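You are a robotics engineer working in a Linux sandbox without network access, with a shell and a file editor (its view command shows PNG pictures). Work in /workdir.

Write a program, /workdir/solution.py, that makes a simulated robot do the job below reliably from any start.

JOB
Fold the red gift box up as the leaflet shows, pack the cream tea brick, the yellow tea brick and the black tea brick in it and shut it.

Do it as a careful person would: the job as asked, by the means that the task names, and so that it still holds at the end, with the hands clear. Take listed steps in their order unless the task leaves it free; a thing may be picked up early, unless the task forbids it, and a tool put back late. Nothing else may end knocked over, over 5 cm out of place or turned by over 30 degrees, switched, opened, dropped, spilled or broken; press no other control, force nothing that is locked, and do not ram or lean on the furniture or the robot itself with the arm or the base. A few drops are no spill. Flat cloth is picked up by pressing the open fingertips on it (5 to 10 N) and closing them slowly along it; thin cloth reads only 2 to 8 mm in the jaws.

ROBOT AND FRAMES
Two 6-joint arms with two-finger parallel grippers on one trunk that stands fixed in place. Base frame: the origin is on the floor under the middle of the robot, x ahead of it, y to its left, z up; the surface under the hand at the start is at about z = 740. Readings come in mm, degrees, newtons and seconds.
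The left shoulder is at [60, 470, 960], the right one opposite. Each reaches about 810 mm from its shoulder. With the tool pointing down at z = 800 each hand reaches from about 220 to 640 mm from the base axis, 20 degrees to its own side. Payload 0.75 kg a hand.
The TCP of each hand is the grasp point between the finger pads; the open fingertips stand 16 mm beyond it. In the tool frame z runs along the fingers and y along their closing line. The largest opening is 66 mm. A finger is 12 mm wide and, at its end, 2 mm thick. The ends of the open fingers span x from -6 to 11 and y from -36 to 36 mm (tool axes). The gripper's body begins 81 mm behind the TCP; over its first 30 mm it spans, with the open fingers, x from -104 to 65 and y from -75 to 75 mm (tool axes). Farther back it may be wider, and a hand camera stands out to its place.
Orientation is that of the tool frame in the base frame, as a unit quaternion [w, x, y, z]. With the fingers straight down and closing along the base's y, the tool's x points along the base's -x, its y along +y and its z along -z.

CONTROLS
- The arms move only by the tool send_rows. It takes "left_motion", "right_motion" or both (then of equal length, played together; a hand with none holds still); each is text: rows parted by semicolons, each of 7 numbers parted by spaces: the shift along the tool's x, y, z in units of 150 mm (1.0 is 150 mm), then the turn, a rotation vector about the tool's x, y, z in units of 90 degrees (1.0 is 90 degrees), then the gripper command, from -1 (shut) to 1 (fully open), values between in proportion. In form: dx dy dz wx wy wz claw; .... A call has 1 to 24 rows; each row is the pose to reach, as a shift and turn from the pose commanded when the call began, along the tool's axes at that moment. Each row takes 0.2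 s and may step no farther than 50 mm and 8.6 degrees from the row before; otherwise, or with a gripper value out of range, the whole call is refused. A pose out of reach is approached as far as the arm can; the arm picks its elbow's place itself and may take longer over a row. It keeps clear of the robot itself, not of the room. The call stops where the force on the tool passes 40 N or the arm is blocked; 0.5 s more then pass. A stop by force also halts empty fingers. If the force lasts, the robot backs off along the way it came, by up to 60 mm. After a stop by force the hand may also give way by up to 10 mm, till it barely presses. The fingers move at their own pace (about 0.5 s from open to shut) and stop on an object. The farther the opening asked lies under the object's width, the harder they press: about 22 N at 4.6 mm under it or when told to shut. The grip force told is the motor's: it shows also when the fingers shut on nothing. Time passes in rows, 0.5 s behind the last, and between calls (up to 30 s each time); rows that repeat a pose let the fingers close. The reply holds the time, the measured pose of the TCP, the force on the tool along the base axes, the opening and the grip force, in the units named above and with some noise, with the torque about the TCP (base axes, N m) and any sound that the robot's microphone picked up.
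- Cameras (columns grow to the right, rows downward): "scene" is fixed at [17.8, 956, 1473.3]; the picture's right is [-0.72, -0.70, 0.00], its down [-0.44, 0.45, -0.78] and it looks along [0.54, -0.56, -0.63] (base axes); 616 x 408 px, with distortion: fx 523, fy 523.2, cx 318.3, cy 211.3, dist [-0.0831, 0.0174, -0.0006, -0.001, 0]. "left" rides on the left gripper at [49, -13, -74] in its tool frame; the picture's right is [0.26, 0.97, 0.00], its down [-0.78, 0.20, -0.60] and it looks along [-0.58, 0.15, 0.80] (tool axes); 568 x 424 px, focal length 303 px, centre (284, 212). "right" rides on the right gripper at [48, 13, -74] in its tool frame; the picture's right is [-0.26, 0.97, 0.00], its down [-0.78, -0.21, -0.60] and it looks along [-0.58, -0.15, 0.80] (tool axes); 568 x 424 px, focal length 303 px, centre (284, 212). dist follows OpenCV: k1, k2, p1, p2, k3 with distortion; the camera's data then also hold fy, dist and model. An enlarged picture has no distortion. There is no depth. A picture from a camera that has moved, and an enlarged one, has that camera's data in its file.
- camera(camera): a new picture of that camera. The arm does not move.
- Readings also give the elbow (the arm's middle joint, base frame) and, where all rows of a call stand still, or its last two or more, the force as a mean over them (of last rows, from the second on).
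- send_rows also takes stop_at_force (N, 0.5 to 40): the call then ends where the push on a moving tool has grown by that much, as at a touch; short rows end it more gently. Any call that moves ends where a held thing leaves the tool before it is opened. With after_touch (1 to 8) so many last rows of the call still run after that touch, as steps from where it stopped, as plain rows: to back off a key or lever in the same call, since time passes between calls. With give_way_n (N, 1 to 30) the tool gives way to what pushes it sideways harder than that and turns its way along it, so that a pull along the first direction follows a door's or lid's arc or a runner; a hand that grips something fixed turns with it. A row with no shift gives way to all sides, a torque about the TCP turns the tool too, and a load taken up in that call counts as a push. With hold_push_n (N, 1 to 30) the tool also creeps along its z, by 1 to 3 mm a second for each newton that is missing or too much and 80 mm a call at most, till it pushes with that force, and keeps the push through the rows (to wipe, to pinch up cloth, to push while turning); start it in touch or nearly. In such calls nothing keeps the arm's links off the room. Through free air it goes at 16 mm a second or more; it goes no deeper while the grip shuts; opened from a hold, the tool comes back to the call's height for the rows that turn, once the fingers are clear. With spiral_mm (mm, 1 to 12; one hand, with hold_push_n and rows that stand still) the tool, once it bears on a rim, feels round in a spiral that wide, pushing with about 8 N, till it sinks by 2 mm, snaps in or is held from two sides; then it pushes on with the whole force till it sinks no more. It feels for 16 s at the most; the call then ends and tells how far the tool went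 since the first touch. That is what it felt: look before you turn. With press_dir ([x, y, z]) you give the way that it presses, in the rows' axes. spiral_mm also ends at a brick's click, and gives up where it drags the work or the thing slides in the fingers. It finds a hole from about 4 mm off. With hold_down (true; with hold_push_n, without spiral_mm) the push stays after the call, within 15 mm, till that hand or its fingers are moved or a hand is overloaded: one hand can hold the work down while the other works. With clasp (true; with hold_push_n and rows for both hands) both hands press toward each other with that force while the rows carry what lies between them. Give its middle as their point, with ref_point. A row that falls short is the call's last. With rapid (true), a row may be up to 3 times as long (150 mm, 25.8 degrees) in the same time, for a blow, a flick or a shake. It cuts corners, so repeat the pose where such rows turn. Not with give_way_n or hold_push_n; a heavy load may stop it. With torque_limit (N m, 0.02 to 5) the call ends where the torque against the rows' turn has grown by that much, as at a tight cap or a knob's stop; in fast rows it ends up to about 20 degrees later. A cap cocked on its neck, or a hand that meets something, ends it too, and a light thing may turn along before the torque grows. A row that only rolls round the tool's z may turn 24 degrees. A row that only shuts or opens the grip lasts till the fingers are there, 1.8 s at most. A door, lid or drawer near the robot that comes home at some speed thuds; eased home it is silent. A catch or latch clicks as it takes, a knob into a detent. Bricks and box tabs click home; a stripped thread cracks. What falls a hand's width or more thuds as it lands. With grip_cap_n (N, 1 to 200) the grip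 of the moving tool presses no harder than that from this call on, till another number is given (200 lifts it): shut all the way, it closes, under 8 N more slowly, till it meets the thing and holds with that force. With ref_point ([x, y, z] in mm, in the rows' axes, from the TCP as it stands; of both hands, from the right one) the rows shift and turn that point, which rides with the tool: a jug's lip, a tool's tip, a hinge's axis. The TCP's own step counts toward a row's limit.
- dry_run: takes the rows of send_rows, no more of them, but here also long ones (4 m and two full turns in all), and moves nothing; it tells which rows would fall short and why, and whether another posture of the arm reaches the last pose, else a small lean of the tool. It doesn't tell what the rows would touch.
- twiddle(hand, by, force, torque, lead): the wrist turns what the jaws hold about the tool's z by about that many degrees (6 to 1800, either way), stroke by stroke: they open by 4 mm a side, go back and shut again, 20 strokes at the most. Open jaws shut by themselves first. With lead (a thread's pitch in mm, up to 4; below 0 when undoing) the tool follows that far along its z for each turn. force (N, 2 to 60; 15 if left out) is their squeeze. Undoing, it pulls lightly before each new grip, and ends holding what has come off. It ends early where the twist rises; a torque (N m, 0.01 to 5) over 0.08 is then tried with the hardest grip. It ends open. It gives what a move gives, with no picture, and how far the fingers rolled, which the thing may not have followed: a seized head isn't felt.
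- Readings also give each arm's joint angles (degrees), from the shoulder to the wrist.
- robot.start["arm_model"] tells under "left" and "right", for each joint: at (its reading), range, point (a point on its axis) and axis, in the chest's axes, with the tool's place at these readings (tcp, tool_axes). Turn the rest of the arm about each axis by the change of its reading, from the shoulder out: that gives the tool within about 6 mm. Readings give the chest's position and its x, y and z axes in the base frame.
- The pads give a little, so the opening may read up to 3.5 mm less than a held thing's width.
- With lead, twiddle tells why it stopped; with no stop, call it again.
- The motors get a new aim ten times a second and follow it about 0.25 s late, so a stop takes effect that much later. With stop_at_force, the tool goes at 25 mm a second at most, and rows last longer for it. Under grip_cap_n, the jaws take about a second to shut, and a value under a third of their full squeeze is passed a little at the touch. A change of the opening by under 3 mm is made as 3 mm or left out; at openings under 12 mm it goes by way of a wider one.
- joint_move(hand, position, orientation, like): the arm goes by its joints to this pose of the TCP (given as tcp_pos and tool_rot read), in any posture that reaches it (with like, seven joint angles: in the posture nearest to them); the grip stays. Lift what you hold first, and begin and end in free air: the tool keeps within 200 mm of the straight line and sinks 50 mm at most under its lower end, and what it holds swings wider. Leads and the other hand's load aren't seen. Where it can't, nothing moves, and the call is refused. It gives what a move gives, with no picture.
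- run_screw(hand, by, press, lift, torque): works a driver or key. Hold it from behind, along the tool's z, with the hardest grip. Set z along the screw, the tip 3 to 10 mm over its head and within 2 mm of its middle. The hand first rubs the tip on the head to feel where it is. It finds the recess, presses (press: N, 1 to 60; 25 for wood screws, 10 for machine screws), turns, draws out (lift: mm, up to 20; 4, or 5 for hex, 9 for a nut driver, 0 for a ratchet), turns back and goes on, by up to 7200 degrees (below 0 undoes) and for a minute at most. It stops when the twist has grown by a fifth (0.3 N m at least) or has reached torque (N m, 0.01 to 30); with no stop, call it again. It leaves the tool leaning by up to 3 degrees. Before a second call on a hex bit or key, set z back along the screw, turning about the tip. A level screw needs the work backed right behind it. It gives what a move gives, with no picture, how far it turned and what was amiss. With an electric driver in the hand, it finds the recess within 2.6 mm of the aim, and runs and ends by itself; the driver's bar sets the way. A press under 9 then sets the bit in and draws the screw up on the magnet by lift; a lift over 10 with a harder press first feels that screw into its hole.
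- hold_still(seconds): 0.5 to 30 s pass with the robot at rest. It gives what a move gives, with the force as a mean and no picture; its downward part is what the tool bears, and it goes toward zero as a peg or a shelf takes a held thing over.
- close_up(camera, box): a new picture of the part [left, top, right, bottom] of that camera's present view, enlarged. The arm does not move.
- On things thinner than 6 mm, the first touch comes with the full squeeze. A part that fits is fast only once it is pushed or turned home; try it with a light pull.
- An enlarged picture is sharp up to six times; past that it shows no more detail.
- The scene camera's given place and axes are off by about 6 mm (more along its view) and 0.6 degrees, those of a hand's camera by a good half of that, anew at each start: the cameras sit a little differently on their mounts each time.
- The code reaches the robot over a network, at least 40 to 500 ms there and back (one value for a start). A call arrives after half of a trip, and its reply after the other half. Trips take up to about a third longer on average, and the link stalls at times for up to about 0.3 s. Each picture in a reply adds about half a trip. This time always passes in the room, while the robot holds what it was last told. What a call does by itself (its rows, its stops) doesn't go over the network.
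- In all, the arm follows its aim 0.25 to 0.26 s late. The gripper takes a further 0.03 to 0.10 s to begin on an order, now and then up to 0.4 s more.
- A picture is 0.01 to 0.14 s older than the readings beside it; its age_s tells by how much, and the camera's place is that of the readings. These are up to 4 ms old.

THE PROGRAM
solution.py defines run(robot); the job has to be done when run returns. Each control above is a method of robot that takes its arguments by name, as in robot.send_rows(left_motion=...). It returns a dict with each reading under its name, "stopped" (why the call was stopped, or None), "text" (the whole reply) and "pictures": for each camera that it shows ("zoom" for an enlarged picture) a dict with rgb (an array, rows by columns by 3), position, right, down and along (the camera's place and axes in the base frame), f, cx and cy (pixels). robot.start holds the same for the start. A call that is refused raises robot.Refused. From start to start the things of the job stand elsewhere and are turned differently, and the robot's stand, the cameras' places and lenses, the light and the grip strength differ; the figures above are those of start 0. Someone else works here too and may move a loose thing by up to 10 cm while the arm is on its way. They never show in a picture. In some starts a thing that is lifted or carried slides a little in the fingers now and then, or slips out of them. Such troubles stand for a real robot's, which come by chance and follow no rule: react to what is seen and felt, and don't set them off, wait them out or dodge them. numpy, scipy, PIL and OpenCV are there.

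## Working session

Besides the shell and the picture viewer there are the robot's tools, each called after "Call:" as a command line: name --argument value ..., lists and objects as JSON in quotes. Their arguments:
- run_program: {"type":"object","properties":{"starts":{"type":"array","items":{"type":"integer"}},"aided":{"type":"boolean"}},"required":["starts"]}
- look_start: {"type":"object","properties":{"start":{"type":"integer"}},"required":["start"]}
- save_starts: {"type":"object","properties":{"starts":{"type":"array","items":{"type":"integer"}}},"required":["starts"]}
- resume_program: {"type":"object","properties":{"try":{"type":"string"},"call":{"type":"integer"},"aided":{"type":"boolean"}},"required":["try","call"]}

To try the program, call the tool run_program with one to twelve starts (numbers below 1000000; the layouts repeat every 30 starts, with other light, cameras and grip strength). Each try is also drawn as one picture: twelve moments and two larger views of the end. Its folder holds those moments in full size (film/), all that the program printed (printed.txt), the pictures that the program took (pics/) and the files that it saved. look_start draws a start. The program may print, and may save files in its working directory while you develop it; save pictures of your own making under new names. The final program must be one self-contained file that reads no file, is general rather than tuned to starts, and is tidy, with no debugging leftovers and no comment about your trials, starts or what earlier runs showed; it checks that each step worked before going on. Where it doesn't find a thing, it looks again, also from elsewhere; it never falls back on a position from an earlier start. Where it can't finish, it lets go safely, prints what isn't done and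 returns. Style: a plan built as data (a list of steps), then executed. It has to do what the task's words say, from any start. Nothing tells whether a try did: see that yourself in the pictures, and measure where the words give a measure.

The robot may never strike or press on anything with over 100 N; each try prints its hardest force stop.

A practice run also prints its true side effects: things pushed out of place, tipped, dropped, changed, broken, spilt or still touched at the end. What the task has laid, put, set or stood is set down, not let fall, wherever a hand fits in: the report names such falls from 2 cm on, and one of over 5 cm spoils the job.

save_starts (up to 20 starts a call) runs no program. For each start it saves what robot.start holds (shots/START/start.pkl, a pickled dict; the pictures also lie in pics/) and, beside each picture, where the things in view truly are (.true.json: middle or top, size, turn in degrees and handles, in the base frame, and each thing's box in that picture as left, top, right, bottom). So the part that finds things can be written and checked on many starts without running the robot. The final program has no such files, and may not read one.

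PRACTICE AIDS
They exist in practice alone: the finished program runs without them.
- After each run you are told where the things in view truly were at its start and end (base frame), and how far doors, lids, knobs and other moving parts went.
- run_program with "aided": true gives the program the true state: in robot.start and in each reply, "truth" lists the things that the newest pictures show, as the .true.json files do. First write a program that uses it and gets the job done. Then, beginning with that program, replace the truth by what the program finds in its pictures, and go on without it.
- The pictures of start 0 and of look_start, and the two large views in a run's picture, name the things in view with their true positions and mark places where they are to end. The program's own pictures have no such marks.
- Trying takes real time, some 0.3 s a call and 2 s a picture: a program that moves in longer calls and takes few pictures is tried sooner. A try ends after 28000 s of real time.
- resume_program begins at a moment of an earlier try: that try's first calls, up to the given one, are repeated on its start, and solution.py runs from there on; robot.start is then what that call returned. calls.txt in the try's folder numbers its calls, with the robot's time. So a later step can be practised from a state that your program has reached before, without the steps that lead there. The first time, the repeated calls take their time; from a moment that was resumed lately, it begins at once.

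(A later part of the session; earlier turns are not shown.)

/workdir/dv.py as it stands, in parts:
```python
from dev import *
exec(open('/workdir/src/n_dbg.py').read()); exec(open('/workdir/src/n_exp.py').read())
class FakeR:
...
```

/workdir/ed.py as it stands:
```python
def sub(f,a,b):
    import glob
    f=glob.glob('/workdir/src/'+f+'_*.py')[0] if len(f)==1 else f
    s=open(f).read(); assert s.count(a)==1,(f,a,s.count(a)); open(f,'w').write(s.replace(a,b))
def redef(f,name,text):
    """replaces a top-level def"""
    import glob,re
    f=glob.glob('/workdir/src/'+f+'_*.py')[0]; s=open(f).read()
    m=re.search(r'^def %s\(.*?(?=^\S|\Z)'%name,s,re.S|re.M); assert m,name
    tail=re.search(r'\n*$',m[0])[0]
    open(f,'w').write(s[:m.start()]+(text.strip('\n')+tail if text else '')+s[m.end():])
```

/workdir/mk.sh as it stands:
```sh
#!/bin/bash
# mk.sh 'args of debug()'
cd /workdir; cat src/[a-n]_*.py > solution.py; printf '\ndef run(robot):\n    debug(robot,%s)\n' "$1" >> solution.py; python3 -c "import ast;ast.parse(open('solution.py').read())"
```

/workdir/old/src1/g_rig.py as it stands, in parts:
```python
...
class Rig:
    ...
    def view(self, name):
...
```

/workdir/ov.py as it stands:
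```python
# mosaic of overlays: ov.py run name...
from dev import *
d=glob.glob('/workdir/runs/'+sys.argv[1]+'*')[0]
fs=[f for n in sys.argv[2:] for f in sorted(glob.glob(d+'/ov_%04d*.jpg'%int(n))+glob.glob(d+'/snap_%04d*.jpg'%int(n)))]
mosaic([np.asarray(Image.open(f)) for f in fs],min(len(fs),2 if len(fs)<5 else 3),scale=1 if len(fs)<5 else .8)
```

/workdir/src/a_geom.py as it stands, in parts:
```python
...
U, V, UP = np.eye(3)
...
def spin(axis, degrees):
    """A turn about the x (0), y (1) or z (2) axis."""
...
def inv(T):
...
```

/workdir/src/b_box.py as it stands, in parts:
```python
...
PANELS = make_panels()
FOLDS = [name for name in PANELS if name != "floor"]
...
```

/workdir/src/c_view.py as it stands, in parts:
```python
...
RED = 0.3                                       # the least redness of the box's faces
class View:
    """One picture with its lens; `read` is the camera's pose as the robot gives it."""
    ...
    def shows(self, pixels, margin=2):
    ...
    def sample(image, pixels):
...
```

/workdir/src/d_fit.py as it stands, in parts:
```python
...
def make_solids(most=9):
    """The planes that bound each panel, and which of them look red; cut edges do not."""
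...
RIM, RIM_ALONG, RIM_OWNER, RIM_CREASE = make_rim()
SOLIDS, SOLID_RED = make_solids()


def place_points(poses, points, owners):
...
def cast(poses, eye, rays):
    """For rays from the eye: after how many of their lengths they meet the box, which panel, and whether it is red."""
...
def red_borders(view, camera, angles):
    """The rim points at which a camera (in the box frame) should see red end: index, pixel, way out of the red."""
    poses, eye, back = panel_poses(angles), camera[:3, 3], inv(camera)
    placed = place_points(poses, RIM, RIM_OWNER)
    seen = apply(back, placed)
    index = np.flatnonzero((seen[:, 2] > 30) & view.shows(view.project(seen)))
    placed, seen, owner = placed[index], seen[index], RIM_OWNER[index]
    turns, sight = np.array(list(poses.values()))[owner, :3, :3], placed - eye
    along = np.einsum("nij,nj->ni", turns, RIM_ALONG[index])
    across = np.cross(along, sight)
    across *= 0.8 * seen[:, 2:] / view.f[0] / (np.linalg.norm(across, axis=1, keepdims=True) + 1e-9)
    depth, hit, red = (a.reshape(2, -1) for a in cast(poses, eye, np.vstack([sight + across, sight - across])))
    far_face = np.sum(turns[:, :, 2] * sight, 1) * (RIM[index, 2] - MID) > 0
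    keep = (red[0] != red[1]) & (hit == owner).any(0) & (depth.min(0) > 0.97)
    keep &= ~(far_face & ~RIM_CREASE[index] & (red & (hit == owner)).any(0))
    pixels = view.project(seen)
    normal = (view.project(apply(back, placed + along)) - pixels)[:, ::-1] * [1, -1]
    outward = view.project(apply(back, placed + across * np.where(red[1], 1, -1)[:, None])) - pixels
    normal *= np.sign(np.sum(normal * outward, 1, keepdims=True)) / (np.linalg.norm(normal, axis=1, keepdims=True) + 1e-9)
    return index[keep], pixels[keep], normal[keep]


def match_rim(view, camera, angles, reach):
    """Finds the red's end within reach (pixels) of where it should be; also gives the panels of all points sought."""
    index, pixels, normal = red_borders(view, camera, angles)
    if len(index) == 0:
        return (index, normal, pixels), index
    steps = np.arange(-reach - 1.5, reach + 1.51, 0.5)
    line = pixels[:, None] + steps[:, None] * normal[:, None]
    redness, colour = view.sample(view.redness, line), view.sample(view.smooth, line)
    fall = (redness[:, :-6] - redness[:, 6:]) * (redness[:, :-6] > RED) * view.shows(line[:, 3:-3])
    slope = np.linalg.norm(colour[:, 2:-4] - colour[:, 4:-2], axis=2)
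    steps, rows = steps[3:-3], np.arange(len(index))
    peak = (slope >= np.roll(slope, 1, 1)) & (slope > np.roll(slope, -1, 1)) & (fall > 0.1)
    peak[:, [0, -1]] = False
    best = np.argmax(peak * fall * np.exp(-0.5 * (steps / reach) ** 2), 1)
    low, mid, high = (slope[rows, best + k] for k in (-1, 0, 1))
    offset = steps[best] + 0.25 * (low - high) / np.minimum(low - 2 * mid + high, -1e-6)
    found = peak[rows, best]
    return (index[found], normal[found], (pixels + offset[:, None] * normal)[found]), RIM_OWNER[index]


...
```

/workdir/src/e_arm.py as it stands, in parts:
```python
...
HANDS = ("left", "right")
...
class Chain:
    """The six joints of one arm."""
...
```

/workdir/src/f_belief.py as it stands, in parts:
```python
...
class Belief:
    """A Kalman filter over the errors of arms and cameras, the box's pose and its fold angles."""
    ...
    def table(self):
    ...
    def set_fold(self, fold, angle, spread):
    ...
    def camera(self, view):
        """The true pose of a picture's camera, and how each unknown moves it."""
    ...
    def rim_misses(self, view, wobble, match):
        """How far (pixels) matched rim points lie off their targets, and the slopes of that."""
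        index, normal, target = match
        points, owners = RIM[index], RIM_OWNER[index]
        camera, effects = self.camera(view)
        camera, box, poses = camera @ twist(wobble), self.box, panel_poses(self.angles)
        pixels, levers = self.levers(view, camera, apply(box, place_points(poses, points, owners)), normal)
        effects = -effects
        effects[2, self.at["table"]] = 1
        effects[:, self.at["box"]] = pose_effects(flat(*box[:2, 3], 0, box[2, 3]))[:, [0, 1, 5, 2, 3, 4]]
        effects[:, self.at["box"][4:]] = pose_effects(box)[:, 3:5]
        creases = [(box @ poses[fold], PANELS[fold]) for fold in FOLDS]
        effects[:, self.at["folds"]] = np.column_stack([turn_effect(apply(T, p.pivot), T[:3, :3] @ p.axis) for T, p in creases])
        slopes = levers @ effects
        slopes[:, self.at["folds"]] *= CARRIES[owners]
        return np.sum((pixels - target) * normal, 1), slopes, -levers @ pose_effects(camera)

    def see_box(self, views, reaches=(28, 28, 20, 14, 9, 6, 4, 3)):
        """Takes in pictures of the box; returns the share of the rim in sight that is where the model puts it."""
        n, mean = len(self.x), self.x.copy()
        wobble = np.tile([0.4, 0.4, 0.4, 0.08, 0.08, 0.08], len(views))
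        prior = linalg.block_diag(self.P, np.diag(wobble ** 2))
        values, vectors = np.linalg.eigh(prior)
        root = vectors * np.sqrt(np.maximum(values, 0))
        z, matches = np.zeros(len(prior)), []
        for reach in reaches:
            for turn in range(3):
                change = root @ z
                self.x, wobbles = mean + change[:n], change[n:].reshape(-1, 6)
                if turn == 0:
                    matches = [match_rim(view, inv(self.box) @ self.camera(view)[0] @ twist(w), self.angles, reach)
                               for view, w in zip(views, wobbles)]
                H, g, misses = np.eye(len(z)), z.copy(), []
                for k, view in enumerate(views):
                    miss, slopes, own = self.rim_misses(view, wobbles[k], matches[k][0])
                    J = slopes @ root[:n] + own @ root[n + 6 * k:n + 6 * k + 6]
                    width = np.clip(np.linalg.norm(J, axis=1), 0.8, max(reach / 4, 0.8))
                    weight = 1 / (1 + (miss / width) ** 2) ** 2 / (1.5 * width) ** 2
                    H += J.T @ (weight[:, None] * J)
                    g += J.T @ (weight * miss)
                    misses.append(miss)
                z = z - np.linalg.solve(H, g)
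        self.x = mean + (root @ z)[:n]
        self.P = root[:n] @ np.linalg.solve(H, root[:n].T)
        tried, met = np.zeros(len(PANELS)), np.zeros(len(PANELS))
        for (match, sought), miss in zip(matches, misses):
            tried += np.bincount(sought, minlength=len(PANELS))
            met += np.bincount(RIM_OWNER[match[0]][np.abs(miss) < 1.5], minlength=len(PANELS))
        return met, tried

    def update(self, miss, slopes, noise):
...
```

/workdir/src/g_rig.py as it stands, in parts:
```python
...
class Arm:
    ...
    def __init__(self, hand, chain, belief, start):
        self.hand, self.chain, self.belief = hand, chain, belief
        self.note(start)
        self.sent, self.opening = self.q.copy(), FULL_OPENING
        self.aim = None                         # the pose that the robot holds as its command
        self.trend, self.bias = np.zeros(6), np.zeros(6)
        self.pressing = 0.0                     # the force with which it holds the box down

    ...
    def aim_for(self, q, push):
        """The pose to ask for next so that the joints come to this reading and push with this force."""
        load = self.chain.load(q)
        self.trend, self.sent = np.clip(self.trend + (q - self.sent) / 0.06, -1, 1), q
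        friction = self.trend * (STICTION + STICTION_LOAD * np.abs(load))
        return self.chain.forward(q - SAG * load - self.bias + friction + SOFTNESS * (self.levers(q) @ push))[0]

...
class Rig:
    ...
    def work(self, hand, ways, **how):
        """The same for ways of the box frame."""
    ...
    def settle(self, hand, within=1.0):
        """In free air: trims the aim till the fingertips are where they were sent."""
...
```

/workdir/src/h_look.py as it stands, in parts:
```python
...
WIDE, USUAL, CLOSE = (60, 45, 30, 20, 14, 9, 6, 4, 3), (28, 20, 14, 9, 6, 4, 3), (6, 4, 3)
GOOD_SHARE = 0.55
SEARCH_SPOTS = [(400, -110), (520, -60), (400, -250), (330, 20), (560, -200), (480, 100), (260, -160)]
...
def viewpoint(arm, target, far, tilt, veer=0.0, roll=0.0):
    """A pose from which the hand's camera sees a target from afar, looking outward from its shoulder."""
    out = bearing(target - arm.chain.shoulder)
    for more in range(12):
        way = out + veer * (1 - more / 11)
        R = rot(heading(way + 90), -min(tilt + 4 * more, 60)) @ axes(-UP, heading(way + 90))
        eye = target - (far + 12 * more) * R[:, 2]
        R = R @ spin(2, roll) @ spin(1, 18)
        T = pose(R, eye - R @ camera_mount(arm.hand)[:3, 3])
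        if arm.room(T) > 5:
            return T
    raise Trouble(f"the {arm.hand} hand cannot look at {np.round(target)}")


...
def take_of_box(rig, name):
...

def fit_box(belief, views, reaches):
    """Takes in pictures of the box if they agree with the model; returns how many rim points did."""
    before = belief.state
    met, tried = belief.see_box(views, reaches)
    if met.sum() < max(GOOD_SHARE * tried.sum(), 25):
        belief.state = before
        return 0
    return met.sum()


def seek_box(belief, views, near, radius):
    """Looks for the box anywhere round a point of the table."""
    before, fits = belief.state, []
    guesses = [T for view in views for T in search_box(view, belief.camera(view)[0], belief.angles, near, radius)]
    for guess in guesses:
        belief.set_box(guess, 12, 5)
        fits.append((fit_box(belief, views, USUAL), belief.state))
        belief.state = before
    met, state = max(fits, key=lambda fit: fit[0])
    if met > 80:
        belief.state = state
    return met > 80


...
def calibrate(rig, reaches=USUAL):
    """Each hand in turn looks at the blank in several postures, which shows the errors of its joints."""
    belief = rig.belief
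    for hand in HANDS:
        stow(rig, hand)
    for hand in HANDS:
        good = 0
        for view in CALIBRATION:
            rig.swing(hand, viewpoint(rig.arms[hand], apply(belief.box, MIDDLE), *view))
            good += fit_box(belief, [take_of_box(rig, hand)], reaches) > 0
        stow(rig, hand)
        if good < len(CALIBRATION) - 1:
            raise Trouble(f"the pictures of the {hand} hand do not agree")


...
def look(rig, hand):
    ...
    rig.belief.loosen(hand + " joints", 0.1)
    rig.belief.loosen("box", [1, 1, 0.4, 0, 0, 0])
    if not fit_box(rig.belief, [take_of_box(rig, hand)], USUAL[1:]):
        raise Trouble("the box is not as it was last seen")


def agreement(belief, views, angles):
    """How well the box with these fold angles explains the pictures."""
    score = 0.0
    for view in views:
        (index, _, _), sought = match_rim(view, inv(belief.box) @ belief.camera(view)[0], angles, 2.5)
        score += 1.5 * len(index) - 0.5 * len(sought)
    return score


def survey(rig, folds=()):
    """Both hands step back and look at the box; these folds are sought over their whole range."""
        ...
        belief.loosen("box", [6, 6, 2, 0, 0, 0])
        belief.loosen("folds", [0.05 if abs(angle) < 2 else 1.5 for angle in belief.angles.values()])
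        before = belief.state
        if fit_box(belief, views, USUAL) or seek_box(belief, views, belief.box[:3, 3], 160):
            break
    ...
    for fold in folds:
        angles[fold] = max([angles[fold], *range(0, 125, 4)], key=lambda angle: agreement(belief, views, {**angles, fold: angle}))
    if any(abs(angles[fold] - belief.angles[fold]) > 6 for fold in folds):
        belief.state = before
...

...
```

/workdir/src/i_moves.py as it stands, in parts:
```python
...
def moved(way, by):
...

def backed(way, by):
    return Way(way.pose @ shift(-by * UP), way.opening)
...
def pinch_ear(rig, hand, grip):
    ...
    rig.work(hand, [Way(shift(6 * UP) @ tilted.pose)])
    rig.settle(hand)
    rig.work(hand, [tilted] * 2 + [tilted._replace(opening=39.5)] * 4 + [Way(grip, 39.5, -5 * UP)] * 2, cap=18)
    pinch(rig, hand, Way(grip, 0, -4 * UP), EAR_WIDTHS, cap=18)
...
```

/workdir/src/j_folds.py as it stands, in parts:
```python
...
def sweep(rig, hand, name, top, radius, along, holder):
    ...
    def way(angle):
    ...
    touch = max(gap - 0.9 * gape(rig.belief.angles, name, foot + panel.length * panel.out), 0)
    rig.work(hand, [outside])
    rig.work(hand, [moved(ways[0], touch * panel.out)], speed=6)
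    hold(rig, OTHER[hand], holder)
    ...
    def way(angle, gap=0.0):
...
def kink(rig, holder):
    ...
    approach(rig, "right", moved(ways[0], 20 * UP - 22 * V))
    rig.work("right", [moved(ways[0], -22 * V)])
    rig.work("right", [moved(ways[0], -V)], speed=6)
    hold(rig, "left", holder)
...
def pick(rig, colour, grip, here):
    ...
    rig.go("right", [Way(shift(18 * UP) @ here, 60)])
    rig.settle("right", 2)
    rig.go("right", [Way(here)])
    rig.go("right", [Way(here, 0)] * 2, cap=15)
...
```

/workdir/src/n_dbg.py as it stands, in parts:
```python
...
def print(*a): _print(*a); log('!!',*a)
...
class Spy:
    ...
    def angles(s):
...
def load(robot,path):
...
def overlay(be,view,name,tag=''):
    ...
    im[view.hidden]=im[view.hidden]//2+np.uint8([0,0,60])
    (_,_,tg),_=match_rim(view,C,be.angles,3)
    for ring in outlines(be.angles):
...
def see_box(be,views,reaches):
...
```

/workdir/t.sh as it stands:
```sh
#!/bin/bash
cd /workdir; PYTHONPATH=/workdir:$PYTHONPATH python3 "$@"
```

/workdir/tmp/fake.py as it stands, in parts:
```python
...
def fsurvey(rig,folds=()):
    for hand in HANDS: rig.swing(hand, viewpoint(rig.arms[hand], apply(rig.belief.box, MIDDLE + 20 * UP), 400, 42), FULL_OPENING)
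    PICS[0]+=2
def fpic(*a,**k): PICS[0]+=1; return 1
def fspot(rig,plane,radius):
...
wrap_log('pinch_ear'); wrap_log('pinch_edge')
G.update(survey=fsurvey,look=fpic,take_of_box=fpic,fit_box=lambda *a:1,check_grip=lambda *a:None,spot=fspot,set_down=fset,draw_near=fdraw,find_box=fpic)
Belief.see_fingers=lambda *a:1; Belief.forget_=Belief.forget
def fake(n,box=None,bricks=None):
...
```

View /workdir/tmp/a.png

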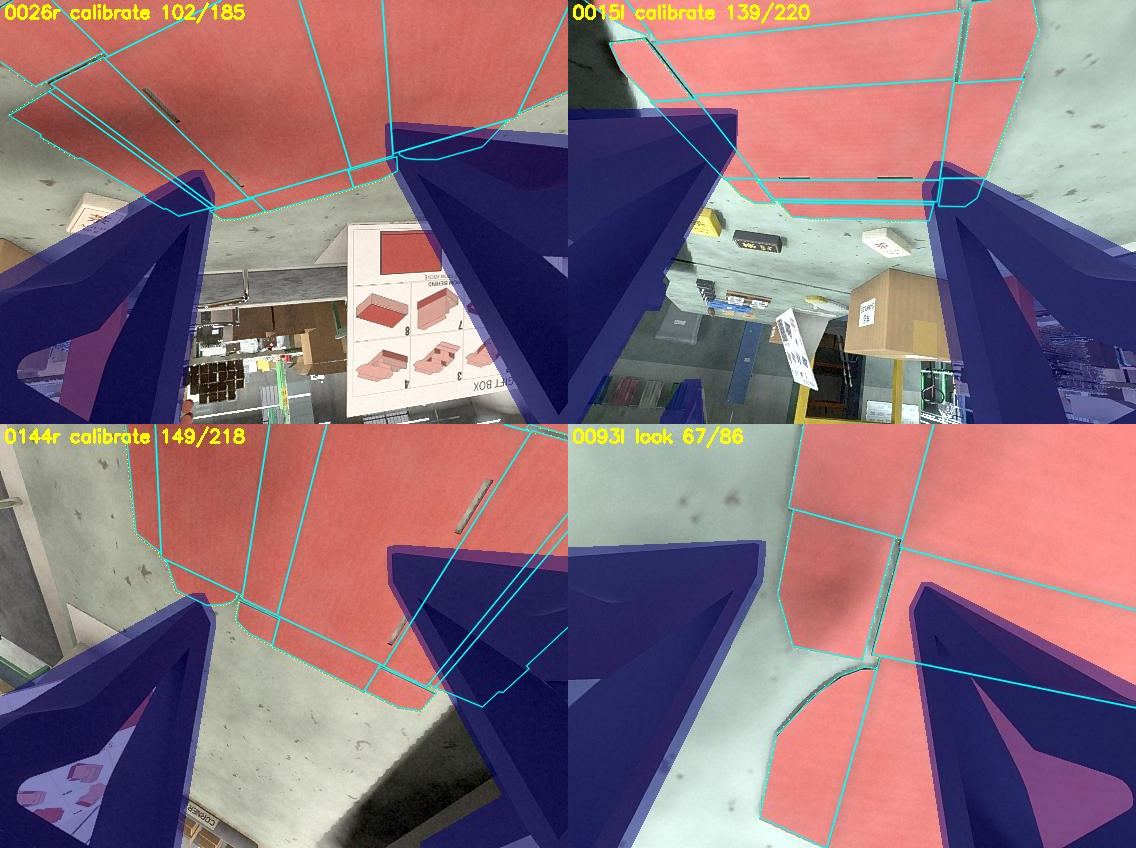

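```bash
cd /workdir && python3 - <<'E'
from ed import *
sub('d','''    depth, hit, red = (a.reshape(2, -1) for a in cast(poses, eye, np.vstack([sight + across, sight - across])))
''','''    depth, hit, red = (a.reshape(4, -1) for a in cast(poses, eye, np.vstack([sight + k * across for k in (1, -1, 4.5, -4.5)])))
    broad, depth, hit, red = (red[:2] == red[2:]).all(0), depth[:2], hit[:2], red[:2]
''')
sub('d',"keep = (red[0] != red[1]) &","keep = broad & (red[0] != red[1]) &")
E
cat > tmp/re.py <<'E'
E
rm tmp/re.py; cat > rep.py <<'E'
from dev import *
def load_see(f):
    st,reaches,vs,an,b,cd=pickle.load(open(f,'rb')); ch={}
    for h in HANDS: ch[h]=Chain.__new__(Chain); ch[h].__dict__.update(cd[h])
    be=Belief(ch); be.state=st; views=[]
    for name,rgb,read,f_,c,dist,hid in vs:
        v=View(name,dict(rgb=rgb,right=read[:3,0],down=read[:3,1],along=read[:3,2],position=read[:3,3],f=f_[0],fy=f_[1],cx=c[0]+.5,cy=c[1]+.5,dist=dist))
        v.hidden=np.unpackbits(hid)[:v.hidden.size].reshape(v.hidden.shape)>0; views.append(v)
    return be,views,reaches,an,b
def run_dir(n): return glob.glob('/workdir/runs/%s_*'%n)[0]
E
cat > tmp/r1.py <<'E'
from rep import *
import time
for f in sorted(glob.glob(run_dir('057')+'/see_*.pkl')):
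    be,views,reaches,an,b=load_see(f); t=time.time(); met,tried=be.see_box(views,reaches); print(f[-8:-4],'%d/%d %.1fs'%(met.sum(),tried.sum(),time.time()-t),end='; ')
E
./t.sh tmp/r1.py; ./mk.sh 'ck=("057",181),stop=15,tries=2'
```

```text
0001 329/338 0.1s; 0007 152/154 0.1s; 0009 126/130 0.1s; 0011 129/130 0.1s; 0013 105/106 0.1s; 0015 135/150 0.1s; 0018 188/209 0.1s; 0020 166/169 0.1s; 0022 175/193 0.1s; 0024 165/166 0.1s; 0026 95/108 0.1s; 0093 67/86 0.0s; 0106 419/423 0.2s; 0111 100/108 0.1s; 0123 457/469 0.2s; 0127 212/215 0.1s; 0129 141/146 0.1s; 0131 167/169 0.1s; 0133 202/205 0.1s; 0135 118/122 0.1s; 0138 216/221 0.1s; 0140 210/216 0.1s; 0142 126/132 0.1s; 0144 149/157 0.1s; 0146 176/176 0.1s; 0150 96/106 0.0s; 0164 452/464 0.2s; 0167 92/104 0.1s; 0181 444/461 0.2s; 
```

Call:
resume_program --try "057_start12" --call 181 --aided true

```text
start 12: the program ran to its end; ended at 353 s after 32 calls; force stops 0; side effects: none; picture: runs/058_start12/film.png
truly, at the start (base frame, mm): red gift box middle [406.0, 112.0, 741.0], turned 31.0 degrees; tea brick middle [551.0, -61.0, 749.0], turned 58.0 degrees; red gift box inside top [405.0, 113.0, 743.0], turned 31.0 degrees; tea brick middle [279.0, -153.0, 749.0], turned 10.0 degrees; tea brick middle [368.0, -188.0, 749.0], turned 105.0 degrees; red gift box back wall middle [363.0, 185.0, 741.0], turned to -0.0 degrees (shut 90.0, open 0.0); red gift box left back ear middle [257.0, 121.0, 741.0], turned to 0.0 degrees (shut 90.0, open 0.0); red gift box left side middle [299.0, 49.0, 741.0], turned to 0.0 degrees (shut 90.0, open 0.0); red gift box lid middle [323.0, 253.0, 741.0], turned to -0.0 degrees (shut 90.0, open 0.0); red gift box left lid wing middle [224.0, 197.0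, 741.0], turned to 0.0 degrees (shut 90.0, open 0.0); red gift box left front ear middle [343.0, -26.0, 741.0], turned to -0.0 degrees (shut 90.0, open 0.0); red gift box front wall middle [449.0, 39.0, 741.0], turned to -0.0 degrees (shut 90.0, open 0.0); red gift box lid flap middle [285.0, 317.0, 741.0], turned to 0.0 degrees (shut 90.0, open 0.0); red gift box right back ear middle [470.0, 247.0, 741.0], turned to 0.0 degrees (shut 90.0, open 0.0); red gift box right lid wing middle [419.0, 313.0, 741.0], turned to 0.0 degrees (shut 90.0, open 0.0); red gift box wall top middle [462.0, 17.0, 741.0], turned to -0.0 degrees (shut 90.0, open 0.0)
truly, at the end (base frame, mm): red gift box middle [374.0, -10.0, 742.0], turned -89.0 degrees; tea brick middle [494.0, -272.0, 749.0], turned 1.0 degrees; red gift box inside top [376.0, -10.0, 743.0], turned -89.0 degrees; tea brick middle [335.0, -271.0, 749.0], turned 1.0 degrees; tea brick middle [417.0, -272.0, 749.0], turned -180.0 degrees; red gift box left side middle [372.0, 114.0, 746.0], turned to 10.6 degrees (shut 90.0, open 0.0); red gift box right side middle [377.0, -133.0, 746.0], turned to 10.6 degrees (shut 90.0, open 0.0); red gift box left back ear middle [456.0, 115.0, 745.0], turned to -0.5 degrees (shut 90.0, open 0.0); red gift box back wall middle [458.0, -8.0, 742.0], turned to -0.0 degrees (shut 90.0, open 0.0); red gift box front wall middle [290.0, -11.0, 741.0], turned to 0.0 degrees (shut 90.0, open 0.0); red gift box left front ear middle [285.0, 112.0, 746.0], turned to 0.0 degrees (shut 90.0, open 0.0); red gift box right back ear middle [460.0, -132.0, 745.0], turned to -0.3 degrees (shut 90.0, open 0.0); red gift box wall top middle [264.0, -12.0, 741.0], turned to 0.0 degrees (shut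 90.0, open 0.0); red gift box right front ear middle [290.0, -135.0, 746.0], turned to 0.0 degrees (shut 90.0, open 0.0); red gift box inner wall middle [239.0, -12.0, 742.0], turned to 0.0 degrees (shut 90.0, open 0.0); red gift box lid middle [537.0, -7.0, 741.0], turned to 0.0 degrees (shut 90.0, open 0.0)
truly, parts that move: red gift box back wall turns from 90 (shut) to 0 (open) degrees: -0 at the start, -0.1 to -0 on the way, -0 at the end; red gift box left back ear turns from 90 (shut) to 0 (open) degrees: 0 at the start, -1.3 to 0.4 on the way, -0.5 at the end; red gift box left side turns from 90 (shut) to 0 (open) degrees: 0 at the start, -0.3 to 11.1 on the way, 10.6 at the end; red gift box lid turns from 90 (shut) to 0 (open) degrees: -0 at the start, -0 to -0 on the way, 0 at the end; red gift box left lid wing turns from 90 (shut) to 0 (open) degrees: 0 at the start, 0 to 0.1 on the way, 0.1 at the end; red gift box left front ear turns from 90 (shut) to 0 (open) degrees: -0 at the start, -0 to -0 on the way, 0 at the end; red gift box front wall turns from 90 (shut) to 0 (open) degrees: -0 at the start, -0 to -0 on the way, 0 at the end; red gift box lid flap turns from 90 (shut) to 0 (open) degrees: 0 at the start, 0 to 0 on the way, -0 at the end
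fold the left side up: the box is not as it was last seen
fold the left side up: the box is not as it was last seen
```

```bash
cd /workdir && cat $(ls -d runs/* | tail -1)/log.txt
```

```text
!! fold the left side up: the box is not as it was last seen
!! fold the left side up: the box is not as it was last seen
7 fold the left side up FAILED [213 353s/30s] box [375. -10.] -90 err [ 0.7 -0.3 -2.5] -0.7 rs=11(11) ls=11(10)
```

```bash
cd /workdir && cut -c1-150 runs/058*/trace.txt | head -24; ls runs/058*/ov*
```

```text
== 7 fold the left side up
182 312s swing<travel<approach l[-140 2 101] lag[0 -2 -1] w59.4 F[1 1 4] | rs=11 ls=11 x=373 y=-4 z=742 yaw=-89
183 313s travel<approach<sweep l[-140 2 47] lag[0 -2 -1] w59.4 F[-4 -7 4] | 
184 313s take_of_box<look<approach | 
   look l 143/152 [-0.8  1.6 -0.1]
185 314s sweep l[-139 2 25] lag[-1 -2 -1] w59.4 F[-4 -6 5] | 
186 316s sweep l[-118 2 25] lag[-1 -2 -1] w59.7 F[-4 -6 5] | y=-6
187 318s swing<travel<approach r[15 1 102] lag[0 -1 -3] w0.0 F[11 -9 1] | x=374 y=-7
188 320s travel<approach<hold r[14 1 17] lag[1 -1 -2] w0.0 F[1 -2 3] | 
189 320s take_of_box<look<approach | 
   look r 23/39 [-1.5  0.1  0.9]
190 322s let_go l[-116 3 26] lag[-2 -3 -2] w65.4 F[-2 -3 4] | 
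191 323s withdraw<let_go l[-162 3 67] lag[-2 -3 -3] w65.4 F[5 7 -7] | 
192 324s rise<let_go l[-163 3 103] lag[0 -3 -3] w65.4 F[0 0 -7] | 
193 325s let_go r[14 1 16] lag[1 -1 -1] w12.0 F[5 -5 3] | 
194 326s withdraw<let_go r[34 3 74] lag[1 -3 -3] w12.0 F[-11 9 -6] | 
195 328s rise<let_go r[35 2 102] lag[0 -2 -2] w12.0 F[2 -2 -7] | 
196 330s swing<survey l[-158 -55 254] lag[-1 -1 -2] w65.4 F[0 0 -6] | 
197 333s swing<survey r[155 -58 255] lag[2 -1 -2] w65.7 F[-8 8 2] | 
198 333s take_of_box<survey | 
199 333s take_of_box<survey | 
   survey lr 448/463 
200 337s swing<travel<approach l[-139 2 102] lag[-1 -2 -2] w59.4 F[-1 0 3] | 
201 338s travel<approach<sweep l[-140 3 47] lag[0 -3 -2] w59.4 F[-4 -7 4] | 
runs/058_start12/ov_0184l.jpg
runs/058_start12/ov_0189r.jpg
runs/058_start12/ov_0199l.jpg
runs/058_start12/ov_0199r.jpg
runs/058_start12/ov_0202l.jpg
runs/058_start12/ov_0207r.jpg
```

```bash
cd /workdir && python3 - <<'E'
from ed import *
import re
redef('h','fit_box','''
def fit_box(belief, views, reaches):
    """Takes in pictures of the box if they agree with the model; returns by how many rim points they speak for it."""
    before = belief.state
    met, tried = belief.see_box(views, reaches)
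    vote = met.sum() - 1.5 * (tried.sum() - met.sum())
    if vote < ENOUGH:
        belief.state = before
    return vote
''')
sub('h',"GOOD_SHARE = 0.55","ENOUGH = 20")
sub('h','''    met, state = max(fits, key=lambda fit: fit[0])
    if met > 80:
        belief.state = state
    return met > 80''','''    vote, state = max(fits, key=lambda fit: fit[0])
    if vote > 3 * ENOUGH:
        belief.state = state
    return vote > 3 * ENOUGH''')
sub('h',"reaches) > 0","reaches) >= ENOUGH")
sub('h',"if not fit_box(rig.belief, [take_of_box(rig, hand)], USUAL[1:]):","if fit_box(rig.belief, [take_of_box(rig, hand)], USUAL[1:]) < -ENOUGH:")
sub('h',"if fit_box(belief, views, USUAL) or seek_box","if fit_box(belief, views, USUAL) > 3 * ENOUGH or seek_box")
s=open('src/g_rig.py').read()
s=re.sub(r'    def settle\(.*?\n\n','',s,flags=re.S,count=1)
s=s.replace("self.trend, self.bias = np.zeros(6), np.zeros(6)","self.trend = np.zeros(6)                # which way each joint last moved").replace(" - self.bias + friction"," + friction")
open('src/g_rig.py','w').write(s)
sub('i',"    rig.settle(hand)\n","")
sub('j','    rig.settle("right", 2)\n',"")
sub('i','''def backed(''','''def grounded(way):
    """The same way with the lower fingertip sliding on the table."""
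    return way._replace(push=-3 * UP)


def backed(''')
sub('j','''    rig.work(hand, [outside])
    rig.work(hand, [moved(ways[0], touch * panel.out)], speed=6)''','''    entry = grounded if first == 0 else lambda way: way
    rig.work(hand, [entry(outside)])
    rig.work(hand, [entry(moved(ways[0], touch * panel.out))], speed=6)''')
sub('j','''    rig.work("right", [moved(ways[0], -22 * V)])
    rig.work("right", [moved(ways[0], -V)], speed=6)''','''    rig.work("right", [grounded(moved(ways[0], -22 * V))])
    rig.work("right", [grounded(moved(ways[0], -V))], speed=6)''')
sub('j','''    entry = grounded if first == 0 else lambda way: way
    rig.work(hand, [entry(outside)])
    rig.work(hand, [entry(moved(ways[0], touch * panel.out))], speed=6)''','''    rig.work(hand, [grounded(outside)])
    rig.work(hand, [grounded(moved(ways[0], touch * panel.out))], speed=6)''')
sub('j','''    rig.work(hand, [outside])
    rig.work(hand, raising[first:first + 1], speed=6)''','''    rig.work(hand, [grounded(outside)])
    rig.work(hand, [grounded(raising[first])], speed=6)''')
sub('i','''    """The same way with the lower fingertip sliding on the table."""
    return way._replace(push=-3 * UP)''','''    """The same way with a light push down, so that a fingertip at the table slides on it."""
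    return way._replace(push=-3 * UP)''')
sub('tmp/fake.py',"def fpic(*a,**k): PICS[0]+=1; return 1","def fpic(*a,**k): PICS[0]+=1; return 100")
sub('tmp/fake.py',"fit_box=lambda *a:1,","fit_box=lambda *a:100,")
E
./mk.sh 'ck=("057",181),stop=15,tries=2'
```

```text
(no output)
```

Call:
resume_program --try "057_start12" --call 181 --aided true

```text
start 12: the program ran to its end; ended at 377 s after 49 calls; force stops 0; side effects: none; picture: runs/059_start12/film.png
truly, at the start (base frame, mm): red gift box middle [406.0, 112.0, 741.0], turned 31.0 degrees; tea brick middle [551.0, -61.0, 749.0], turned 58.0 degrees; red gift box inside top [405.0, 113.0, 743.0], turned 31.0 degrees; tea brick middle [279.0, -153.0, 749.0], turned 10.0 degrees; tea brick middle [368.0, -188.0, 749.0], turned 105.0 degrees; red gift box back wall middle [363.0, 185.0, 741.0], turned to -0.0 degrees (shut 90.0, open 0.0); red gift box left back ear middle [257.0, 121.0, 741.0], turned to 0.0 degrees (shut 90.0, open 0.0); red gift box left side middle [299.0, 49.0, 741.0], turned to 0.0 degrees (shut 90.0, open 0.0); red gift box lid middle [323.0, 253.0, 741.0], turned to -0.0 degrees (shut 90.0, open 0.0); red gift box left lid wing middle [224.0, 197.0, 741.0], turned to 0.0 degrees (shut 90.0, open 0.0); red gift box left front ear middle [343.0, -26.0, 741.0], turned to -0.0 degrees (shut 90.0, open 0.0); red gift box front wall middle [449.0, 39.0, 741.0], turned to -0.0 degrees (shut 90.0, open 0.0); red gift box lid flap middle [285.0, 317.0, 741.0], turned to 0.0 degrees (shut 90.0, open 0.0); red gift box right back ear middle [470.0, 247.0, 741.0], turned to 0.0 degrees (shut 90.0, open 0.0); red gift box right lid wing middle [419.0, 313.0, 741.0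], turned to 0.0 degrees (shut 90.0, open 0.0); red gift box wall top middle [462.0, 17.0, 741.0], turned to -0.0 degrees (shut 90.0, open 0.0)
truly, at the end (base frame, mm): red gift box middle [375.0, -3.0, 742.0], turned -89.0 degrees; tea brick middle [494.0, -272.0, 749.0], turned 1.0 degrees; red gift box inside top [376.0, -3.0, 743.0], turned -89.0 degrees; red gift box left front ear middle [286.0, 105.0, 763.0], turned to -8.4 degrees (shut 90.0, open 0.0); red gift box left side middle [373.0, 103.0, 764.0], turned to 80.1 degrees (shut 90.0, open 0.0); red gift box right front ear middle [290.0, -128.0, 746.0], turned to 0.0 degrees (shut 90.0, open 0.0); red gift box right side middle [377.0, -127.0, 746.0], turned to 10.6 degrees (shut 90.0, open 0.0); red gift box left back ear middle [456.0, 108.0, 763.0], turned to -8.4 degrees (shut 90.0, open 0.0); red gift box right back ear middle [461.0, -125.0, 745.0], turned to -0.3 degrees (shut 90.0, open 0.0); red gift box front wall middle [290.0, -4.0, 742.0], turned to 0.0 degrees (shut 90.0, open 0.0); red gift box wall top middle [265.0, -5.0, 742.0], turned to 0.0 degrees (shut 90.0, open 0.0); red gift box inner wall middle [239.0, -5.0, 742.0], turned to 0.0 degrees (shut 90.0, open 0.0); red gift box back wall middle [459.0, -1.0, 741.0], turned to -0.0 degrees (shut 90.0, open 0.0); red gift box left lid wing middle [539.0, 114.0, 742.0], turned to 0.1 degrees (shut 90.0, open 0.0); red gift box right lid wing middle [543.0, -113.0, 742.0], turned to 0.1 degrees (shut 90.0, open 0.0); red gift box lid middle [538.0, 0.0, 742.0], turned to 0.0 degrees (shut 90.0, open 0.0)
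truly, parts that move: red gift box back wall turns from 90 (shut) to 0 (open) degrees: -0 at the start, -0 to -0 on the way, -0 at the end; red gift box left back ear turns from 90 (shut) to 0 (open) degrees: 0 at the start, -22.2 to 0 on the way, -8.4 at the end; red gift box left side turns from 90 (shut) to 0 (open) degrees: 0 at the start, 0 to 144.6 on the way, 80.1 at the end; red gift box lid turns from 90 (shut) to 0 (open) degrees: -0 at the start, -0 to -0 on the way, 0 at the end; red gift box left lid wing turns from 90 (shut) to 0 (open) degrees: 0 at the start, 0 to 0.1 on the way, 0.1 at the end; red gift box left front ear turns from 90 (shut) to 0 (open) degrees: -0 at the start, -22.3 to -0 on the way, -8.4 at the end; red gift box front wall turns from 90 (shut) to 0 (open) degrees: -0 at the start, -0 to -0 on the way, 0 at the end; red gift box lid flap turns from 90 (shut) to 0 (open) degrees: 0 at the start, 0 to 0 on the way, 0 at the end
fold the left side up: the check shows it not done
fold the left side up: the check shows it not done
```

```bash
cd /workdir && cat $(ls -d runs/* | tail -1)/log.txt
```

```text
!! fold the left side up: the check shows it not done
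!! fold the left side up: the check shows it not done
7 fold the left side up FAILED [230 377s/55s] box [377.  -6.] -90 err [ 2.1 -2.9 -2.6] -0.7 rs=11(11) ls=80(68) lfe=-8(0) lbe=-8(0)
```

```bash
cd /workdir && grep -E "survey |look |follow|sweep" runs/059*/trace.txt | cut -c1-150| head -24; ./t.sh ov.py 059 $(ls runs/059*/ov_*r.jpg | sed -n 2p | grep -o '_0[0-9]*[lr]' | tr -d _lr)
```

```text
183 313s travel<approach<sweep l[-141 0 45] lag[2 0 1] w59.4 F[-3 -7 4] | 
   look l 142/150 [-0.8  1.5 -0.2]
185 314s sweep l[-142 -1 23] lag[2 1 1] w59.1 F[-7 -8 10] | 
186 316s sweep l[-125 5 23] lag[7 -5 1] w59.4 F[-16 -7 14] | 
   look r 14/36 [-0.1  0.4  0.5]
190 321s hold<sweep r[16 -2 2] lag[-1 2 -1] w0.0 F[15 -12 27] | x=374 y=-2 z=741
191 323s follow<sweep l[-115 0 36] lag[1 0 2] w55.2 F[-2 0 -12] r[16 -2 2] lag[-1 2 -1] w0.0 F[13 -10 26] | ls=32 x=375
192 324s follow<sweep l[-115 0 36] lag[1 0 1] w55.2 F[-3 0 -11] r[16 -2 2] lag[-1 2 -1] w0.0 F[8 -4 27] | 
193 325s follow<sweep l[-103 0 43] lag[1 0 1] w35.4 F[-5 1 -10] r[16 -2 2] lag[-1 2 -1] w0.0 F[15 -11 25] | ls=70 y=-1
194 327s follow<sweep l[-81 0 45] lag[-1 0 -3] w24.3 F[-10 -7 5] r[16 -2 2] lag[-1 2 -1] w0.0 F[15 -10 25] | ls=111
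195 328s follow<sweep l[-81 0 44] lag[-1 0 -2] w24.3 F[-6 -5 5] r[16 -2 2] lag[-1 2 -1] w0.0 F[14 -9 25] | 
196 329s follow<sweep l[-66 0 32] lag[2 0 -3] w24.3 F[-16 -9 14] r[16 -1 2] lag[-1 1 -1] w0.0 F[7 -4 27] | ls=141 lfe=-12 lbe=-11
197 330s follow<sweep l[-64 0 30] lag[1 0 -1] w24.3 F[-14 -7 13] r[16 -1 2] lag[-1 1 -1] w0.0 F[16 -10 26] | ls=145 lfe=-22 lbe=-22
198 334s sweep l[-124 0 89] lag[1 0 0] w24.0 F[6 8 -6] r[16 -1 2] lag[-1 1 -1] w0.0 F[3 -1 28] | ls=76 lfe=-8 lbe=-8
199 336s withdraw<part<sweep r[36 1 58] lag[0 -1 -0] w0.0 F[-11 8 -5] | x=374 y=-3 z=742
200 337s rise<part<sweep l[-124 1 101] lag[1 -1 -1] w24.0 F[0 -1 -6] | 
201 338s rise<part<sweep r[37 0 98] lag[-2 0 2] w0.0 F[2 -2 -6] | 
202 341s swing<survey l[-160 -56 252] lag[1 0 0] w65.7 F[0 1 -6] | 
203 343s swing<survey r[157 -60 252] lag[-1 0 0] w66.0 F[-9 8 1] | 
204 343s take_of_box<survey | 
205 343s take_of_box<survey | 
   survey lr 399/442 
206 345s swing<survey l[-158 -56 254] lag[0 0 -2] w65.7 F[3 2 -1] | 
207 346s swing<survey r[158 -60 252] lag[-2 1 1] w66.0 F[8 -7 -4] | 
```

View /workdir/tmp/a.png

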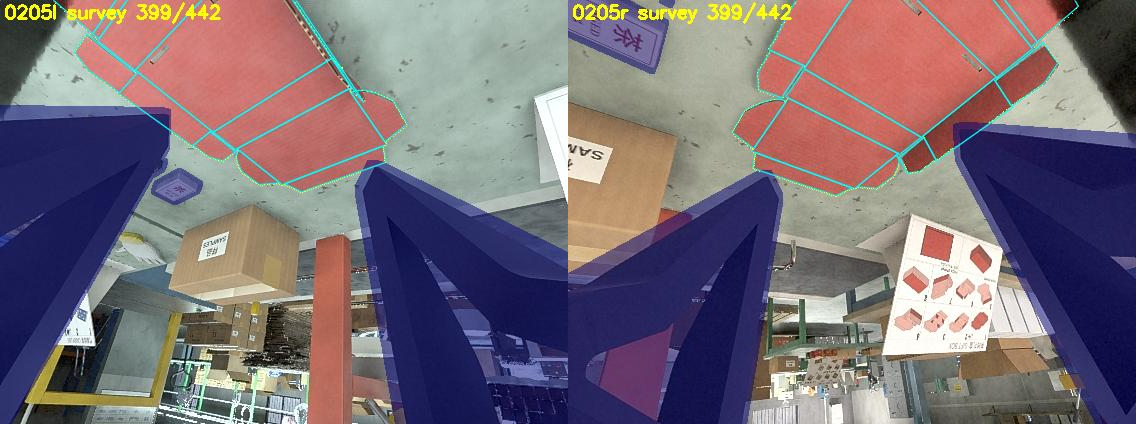

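```bash
cd /workdir && python3 - <<'E'
from ed import *
sub('d',"keep = broad & (red[0] != red[1]) &","keep = (red[0] != red[1]) &")
sub('d',"    return index[keep], pixels[keep], normal[keep]","    return index[keep], pixels[keep], normal[keep], broad[keep]")
sub('d','''"""The rim points at which a camera (in the box frame) should see red end: index, pixel, way out of the red."""''',
'''"""The rim points at which a camera (in the box frame) should see red end.

    For each: its index, its pixel, the way out of the red and whether there is a broad strip on both sides of it.
    """''')
redef('d','match_rim','''
def match_rim(view, camera, angles, reach):
    """Finds the red's end within reach (pixels) of where it should be."""
    index, pixels, normal, broad = red_borders(view, camera, angles)
    if len(index) == 0:
        return Match(index, normal, pixels, broad, broad)
    steps = np.arange(-reach - 1.5, reach + 1.51, 0.5)
    line = pixels[:, None] + steps[:, None] * normal[:, None]
    redness, colour = view.sample(view.redness, line), view.sample(view.smooth, line)
    fall = (redness[:, :-6] - redness[:, 6:]) * (redness[:, :-6] > RED) * view.shows(line[:, 3:-3])
    slope = np.linalg.norm(colour[:, 2:-4] - colour[:, 4:-2], axis=2)
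    steps, rows = steps[3:-3], np.arange(len(index))
    peak = (slope >= np.roll(slope, 1, 1)) & (slope > np.roll(slope, -1, 1)) & (fall > 0.1)
    peak[:, [0, -1]] = False
    best = np.argmax(peak * fall * np.exp(-0.5 * (steps / reach) ** 2), 1)
    low, mid, high = (slope[rows, best + k] for k in (-1, 0, 1))
    offset = steps[best] + 0.25 * (low - high) / np.minimum(low - 2 * mid + high, -1e-6)
    return Match(index, normal, pixels + offset[:, None] * normal, peak[rows, best], broad)
''')
sub('d','''SOLIDS, SOLID_RED = make_solids()
''','''SOLIDS, SOLID_RED = make_solids()
Match = namedtuple("Match", "index normal target found broad")
''')
sub('f',"        index, normal, target = match\n","        index, normal, target = match[:3]\n")
sub('f',"self.rim_misses(view, wobbles[k], matches[k][0])","self.rim_misses(view, wobbles[k], matches[k])")
sub('f',"weight = 1 / (1 + (miss / width) ** 2) ** 2","weight = matches[k].found / (1 + (miss / width) ** 2) ** 2")
sub('f','''        tried, met = np.zeros(len(PANELS)), np.zeros(len(PANELS))
        for (match, sought), miss in zip(matches, misses):
            tried += np.bincount(sought, minlength=len(PANELS))
            met += np.bincount(RIM_OWNER[match[0]][np.abs(miss) < 1.5], minlength=len(PANELS))
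        return met, tried''','''        met = np.concatenate([(match.found & (np.abs(miss) < 1.5))[match.broad] for match, miss in zip(matches, misses)])
        return met.sum(), len(met)''')
sub('f','''def see_box(self, views, reaches=(28, 28, 20, 14, 9, 6, 4, 3)):
        """Takes in pictures of the box; returns the share of the rim in sight that is where the model puts it."""''','''def see_box(self, views, reaches):
        """Takes in pictures of the box; returns how many rim points are where the model puts them, and out of how many."""''')
sub('h',"vote = met.sum() - 1.5 * (tried.sum() - met.sum())","vote = met - 1.5 * (tried - met)")
sub('h','''        (index, _, _), sought = match_rim(view, inv(belief.box) @ belief.camera(view)[0], angles, 2.5)
        score += 1.5 * len(index) - 0.5 * len(sought)''','''        match = match_rim(view, inv(belief.box) @ belief.camera(view)[0], angles, 2.5)
        score += match.found.sum() - 0.5 * (~match.found).sum()''')
sub('h','''[0.05 if abs(angle) < 2 else 1.5 for angle in belief.angles.values()]''','''[3 if bent(belief.angles, fold) else 0.05 for fold in FOLDS]''')
sub('h','''def survey(''','''def bent(angles, fold):
    """Whether a panel has left the table."""
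    return fold != "floor" and (abs(angles[fold]) > 2 or angles.get(PANELS[fold].parent, 0) > 15)


def survey(''')
sub('h','return fold != "floor" and (abs(angles[fold]) > 2 or angles.get(PANELS[fold].parent, 0) > 15)','return abs(angles[fold]) > 2 or angles.get(PANELS[fold].parent, 0) > 15')
sub('h',"spin(1, 18)","spin(1, 23)")
sub('h',"400, 42), FULL","420, 40), FULL")
sub('n',"(_,_,tg),_=match_rim(view,C,be.angles,3)","m=match_rim(view,C,be.angles,3); tg=m.target[m.found]")
s=open('src/n_dbg.py').read().replace('met.sum()','met').replace('tried.sum()','tried'); open('src/n_dbg.py','w').write(s)
E
cat > tmp/r1.py <<'E'
from rep import *
be,views,reaches,an,b=load_see(run_dir('059')+'/see_0205.pkl')
for f in ('left front ear','left back ear'): be.set_fold(f,0,3)
print(be.angles['left side'],be.see_box(views,reaches),{f:(round(a,1),an[f]) for f,a in be.angles.items() if abs(a)>1})
for v in views: print([int(agreement(be,[v],{**be.angles,'left side':a})) for a in range(60,100,4)])
E
./t.sh tmp/r1.py
```

```text
75.89999999999999 (np.int64(429), 450) {'right side': (np.float64(10.8), 10.6), 'left side': (np.float64(75.4), 75.6), 'left back ear': (np.float64(-7.4), -7.9)}
[190, 216, 222, 203, 308, 212, 208, 208, 205, 204]
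[260, 270, 264, 253, 242, 227, 193, 184, 179, 174]
```

```bash
cd /workdir && python3 - <<'E'
from ed import *
sub('d',"return Match(index, normal, pixels, broad, broad)","return Match(index, normal, pixels, broad, broad, np.zeros(0))")
sub('d',"peak[rows, best], broad)","peak[rows, best], broad, offset)")
sub('d','"index normal target found broad"','"index normal target found broad offset"')
sub('h',"score += match.found.sum() - 0.5 * (~match.found).sum()","score += np.sum(match.found * np.exp(-0.2 * match.offset ** 2) - 0.4)")
sub('h',"belief.camera(view)[0], angles, 2.5)","belief.camera(view)[0], angles, 3)")
sub('h','''        angles[fold] = max([angles[fold], *range(0, 125, 4)], key=lambda angle: agreement(belief, views, {**angles, fold: angle}))
''','''        angles[fold] = max([angles[fold], *range(0, 125, 3)],
                           key=lambda angle: agreement(belief, views, {**angles, fold: angle}) + 6 * (angle == angles[fold]))
''')
sub('k',"top=146","top=149")
E
./mk.sh 'ck=("057",181),stop=18,tries=2'
```

```text
(no output)
```

Call:
resume_program --try "057_start12" --call 181 --aided true

```text
start 12: the program ran to its end; ended at 874 s after 330 calls; force stops 0; side effects: none; picture: runs/060_start12/film.png
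truly, at the start (base frame, mm): red gift box middle [406.0, 112.0, 741.0], turned 31.0 degrees; tea brick middle [551.0, -61.0, 749.0], turned 58.0 degrees; red gift box inside top [405.0, 113.0, 743.0], turned 31.0 degrees; tea brick middle [279.0, -153.0, 749.0], turned 10.0 degrees; tea brick middle [368.0, -188.0, 749.0], turned 105.0 degrees; red gift box back wall middle [363.0, 185.0, 741.0], turned to -0.0 degrees (shut 90.0, open 0.0); red gift box left back ear middle [257.0, 121.0, 741.0], turned to 0.0 degrees (shut 90.0, open 0.0); red gift box left side middle [299.0, 49.0, 741.0], turned to 0.0 degrees (shut 90.0, open 0.0); red gift box lid middle [323.0, 253.0, 741.0], turned to -0.0 degrees (shut 90.0, open 0.0); red gift box left lid wing middle [224.0, 197.0, 741.0], turned to 0.0 degrees (shut 90.0, open 0.0); red gift box left front ear middle [343.0, -26.0, 741.0], turned to -0.0 degrees (shut 90.0, open 0.0); red gift box front wall middle [449.0, 39.0, 741.0], turned to -0.0 degrees (shut 90.0, open 0.0); red gift box lid flap middle [285.0, 317.0, 741.0], turned to 0.0 degrees (shut 90.0, open 0.0); red gift box right back ear middle [470.0, 247.0, 741.0], turned to 0.0 degrees (shut 90.0, open 0.0); red gift box right lid wing middle [419.0, 313.0, 741.0], turned to 0.0 degrees (shut 90.0, open 0.0); red gift box wall top middle [462.0, 17.0, 741.0], turned to -0.0 degrees (shut 90.0, open 0.0)
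truly, at the end (base frame, mm): red gift box middle [405.0, 26.0, 742.0], turned 3.0 degrees; tea brick middle [494.0, -272.0, 749.0], turned 1.0 degrees; red gift box inside top [405.0, 28.0, 743.0], turned 3.0 degrees; tea brick middle [335.0, -271.0, 749.0], turned 1.0 degrees; tea brick middle [417.0, -272.0, 749.0], turned -180.0 degrees; red gift box wall top middle [410.0, -62.0, 780.0], turned to 52.8 degrees (shut 90.0, open 0.0); red gift box inner wall middle [409.0, -40.0, 790.0], turned to 59.2 degrees (shut 90.0, open 0.0); red gift box back wall middle [401.0, 110.0, 742.0], turned to 0.0 degrees (shut 90.0, open 0.0); red gift box right back ear middle [482.0, 84.0, 767.0], turned to 100.4 degrees (shut 90.0, open 0.0); red gift box left back ear middle [324.0, 80.0, 767.0], turned to 91.1 degrees (shut 90.0, open 0.0); red gift box front wall middle [409.0, -49.0, 759.0], turned to 51.7 degrees (shut 90.0, open 0.0); red gift box lid middle [398.0, 189.0, 742.0], turned to -0.0 degrees (shut 90.0, open 0.0); red gift box right front ear middle [484.0, -32.0, 767.0], turned to 82.2 degrees (shut 90.0, open 0.0); red gift box left front ear middle [332.0, -39.0, 767.0], turned to 82.2 degrees (shut 90.0, open 0.0); red gift box right side middle [509.0, 31.0, 764.0], turned to 83.5 degrees (shut 90.0, open 0.0); red gift box left side middle [301.0, 21.0, 764.0], turned to 83.5 degrees (shut 90.0, open 0.0)
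truly, parts that move: red gift box back wall turns from 90 (shut) to 0 (open) degrees: -0 at the start, -0.7 to 1.3 on the way, 0 at the end; red gift box left back ear turns from 90 (shut) to 0 (open) degrees: 0 at the start, -27 to 172 on the way, 91.1 at the end; red gift box left side turns from 90 (shut) to 0 (open) degrees: 0 at the start, 0 to 146.7 on the way, 83.5 at the end; red gift box lid turns from 90 (shut) to 0 (open) degrees: -0 at the start, -0.4 to 0.9 on the way, -0 at the end; red gift box left lid wing turns from 90 (shut) to 0 (open) degrees: 0 at the start, 0 to 0.1 on the way, 0.1 at the end; red gift box left front ear turns from 90 (shut) to 0 (open) degrees: -0 at the start, -27 to 134.2 on the way, 82.2 at the end; red gift box front wall turns from 90 (shut) to 0 (open) degrees: -0 at the start, -0 to 90.5 on the way, 51.7 at the end; red gift box lid flap turns from 90 (shut) to 0 (open) degrees: 0 at the start, 0 to 0 on the way, 0 at the end
fold the left side up: the check shows it not done
fold the right side up: the check shows it not done
lock the front wall: the right hand does not hold what it should (opening 14 mm)
lock the front wall: the box is not as it was last seen
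```

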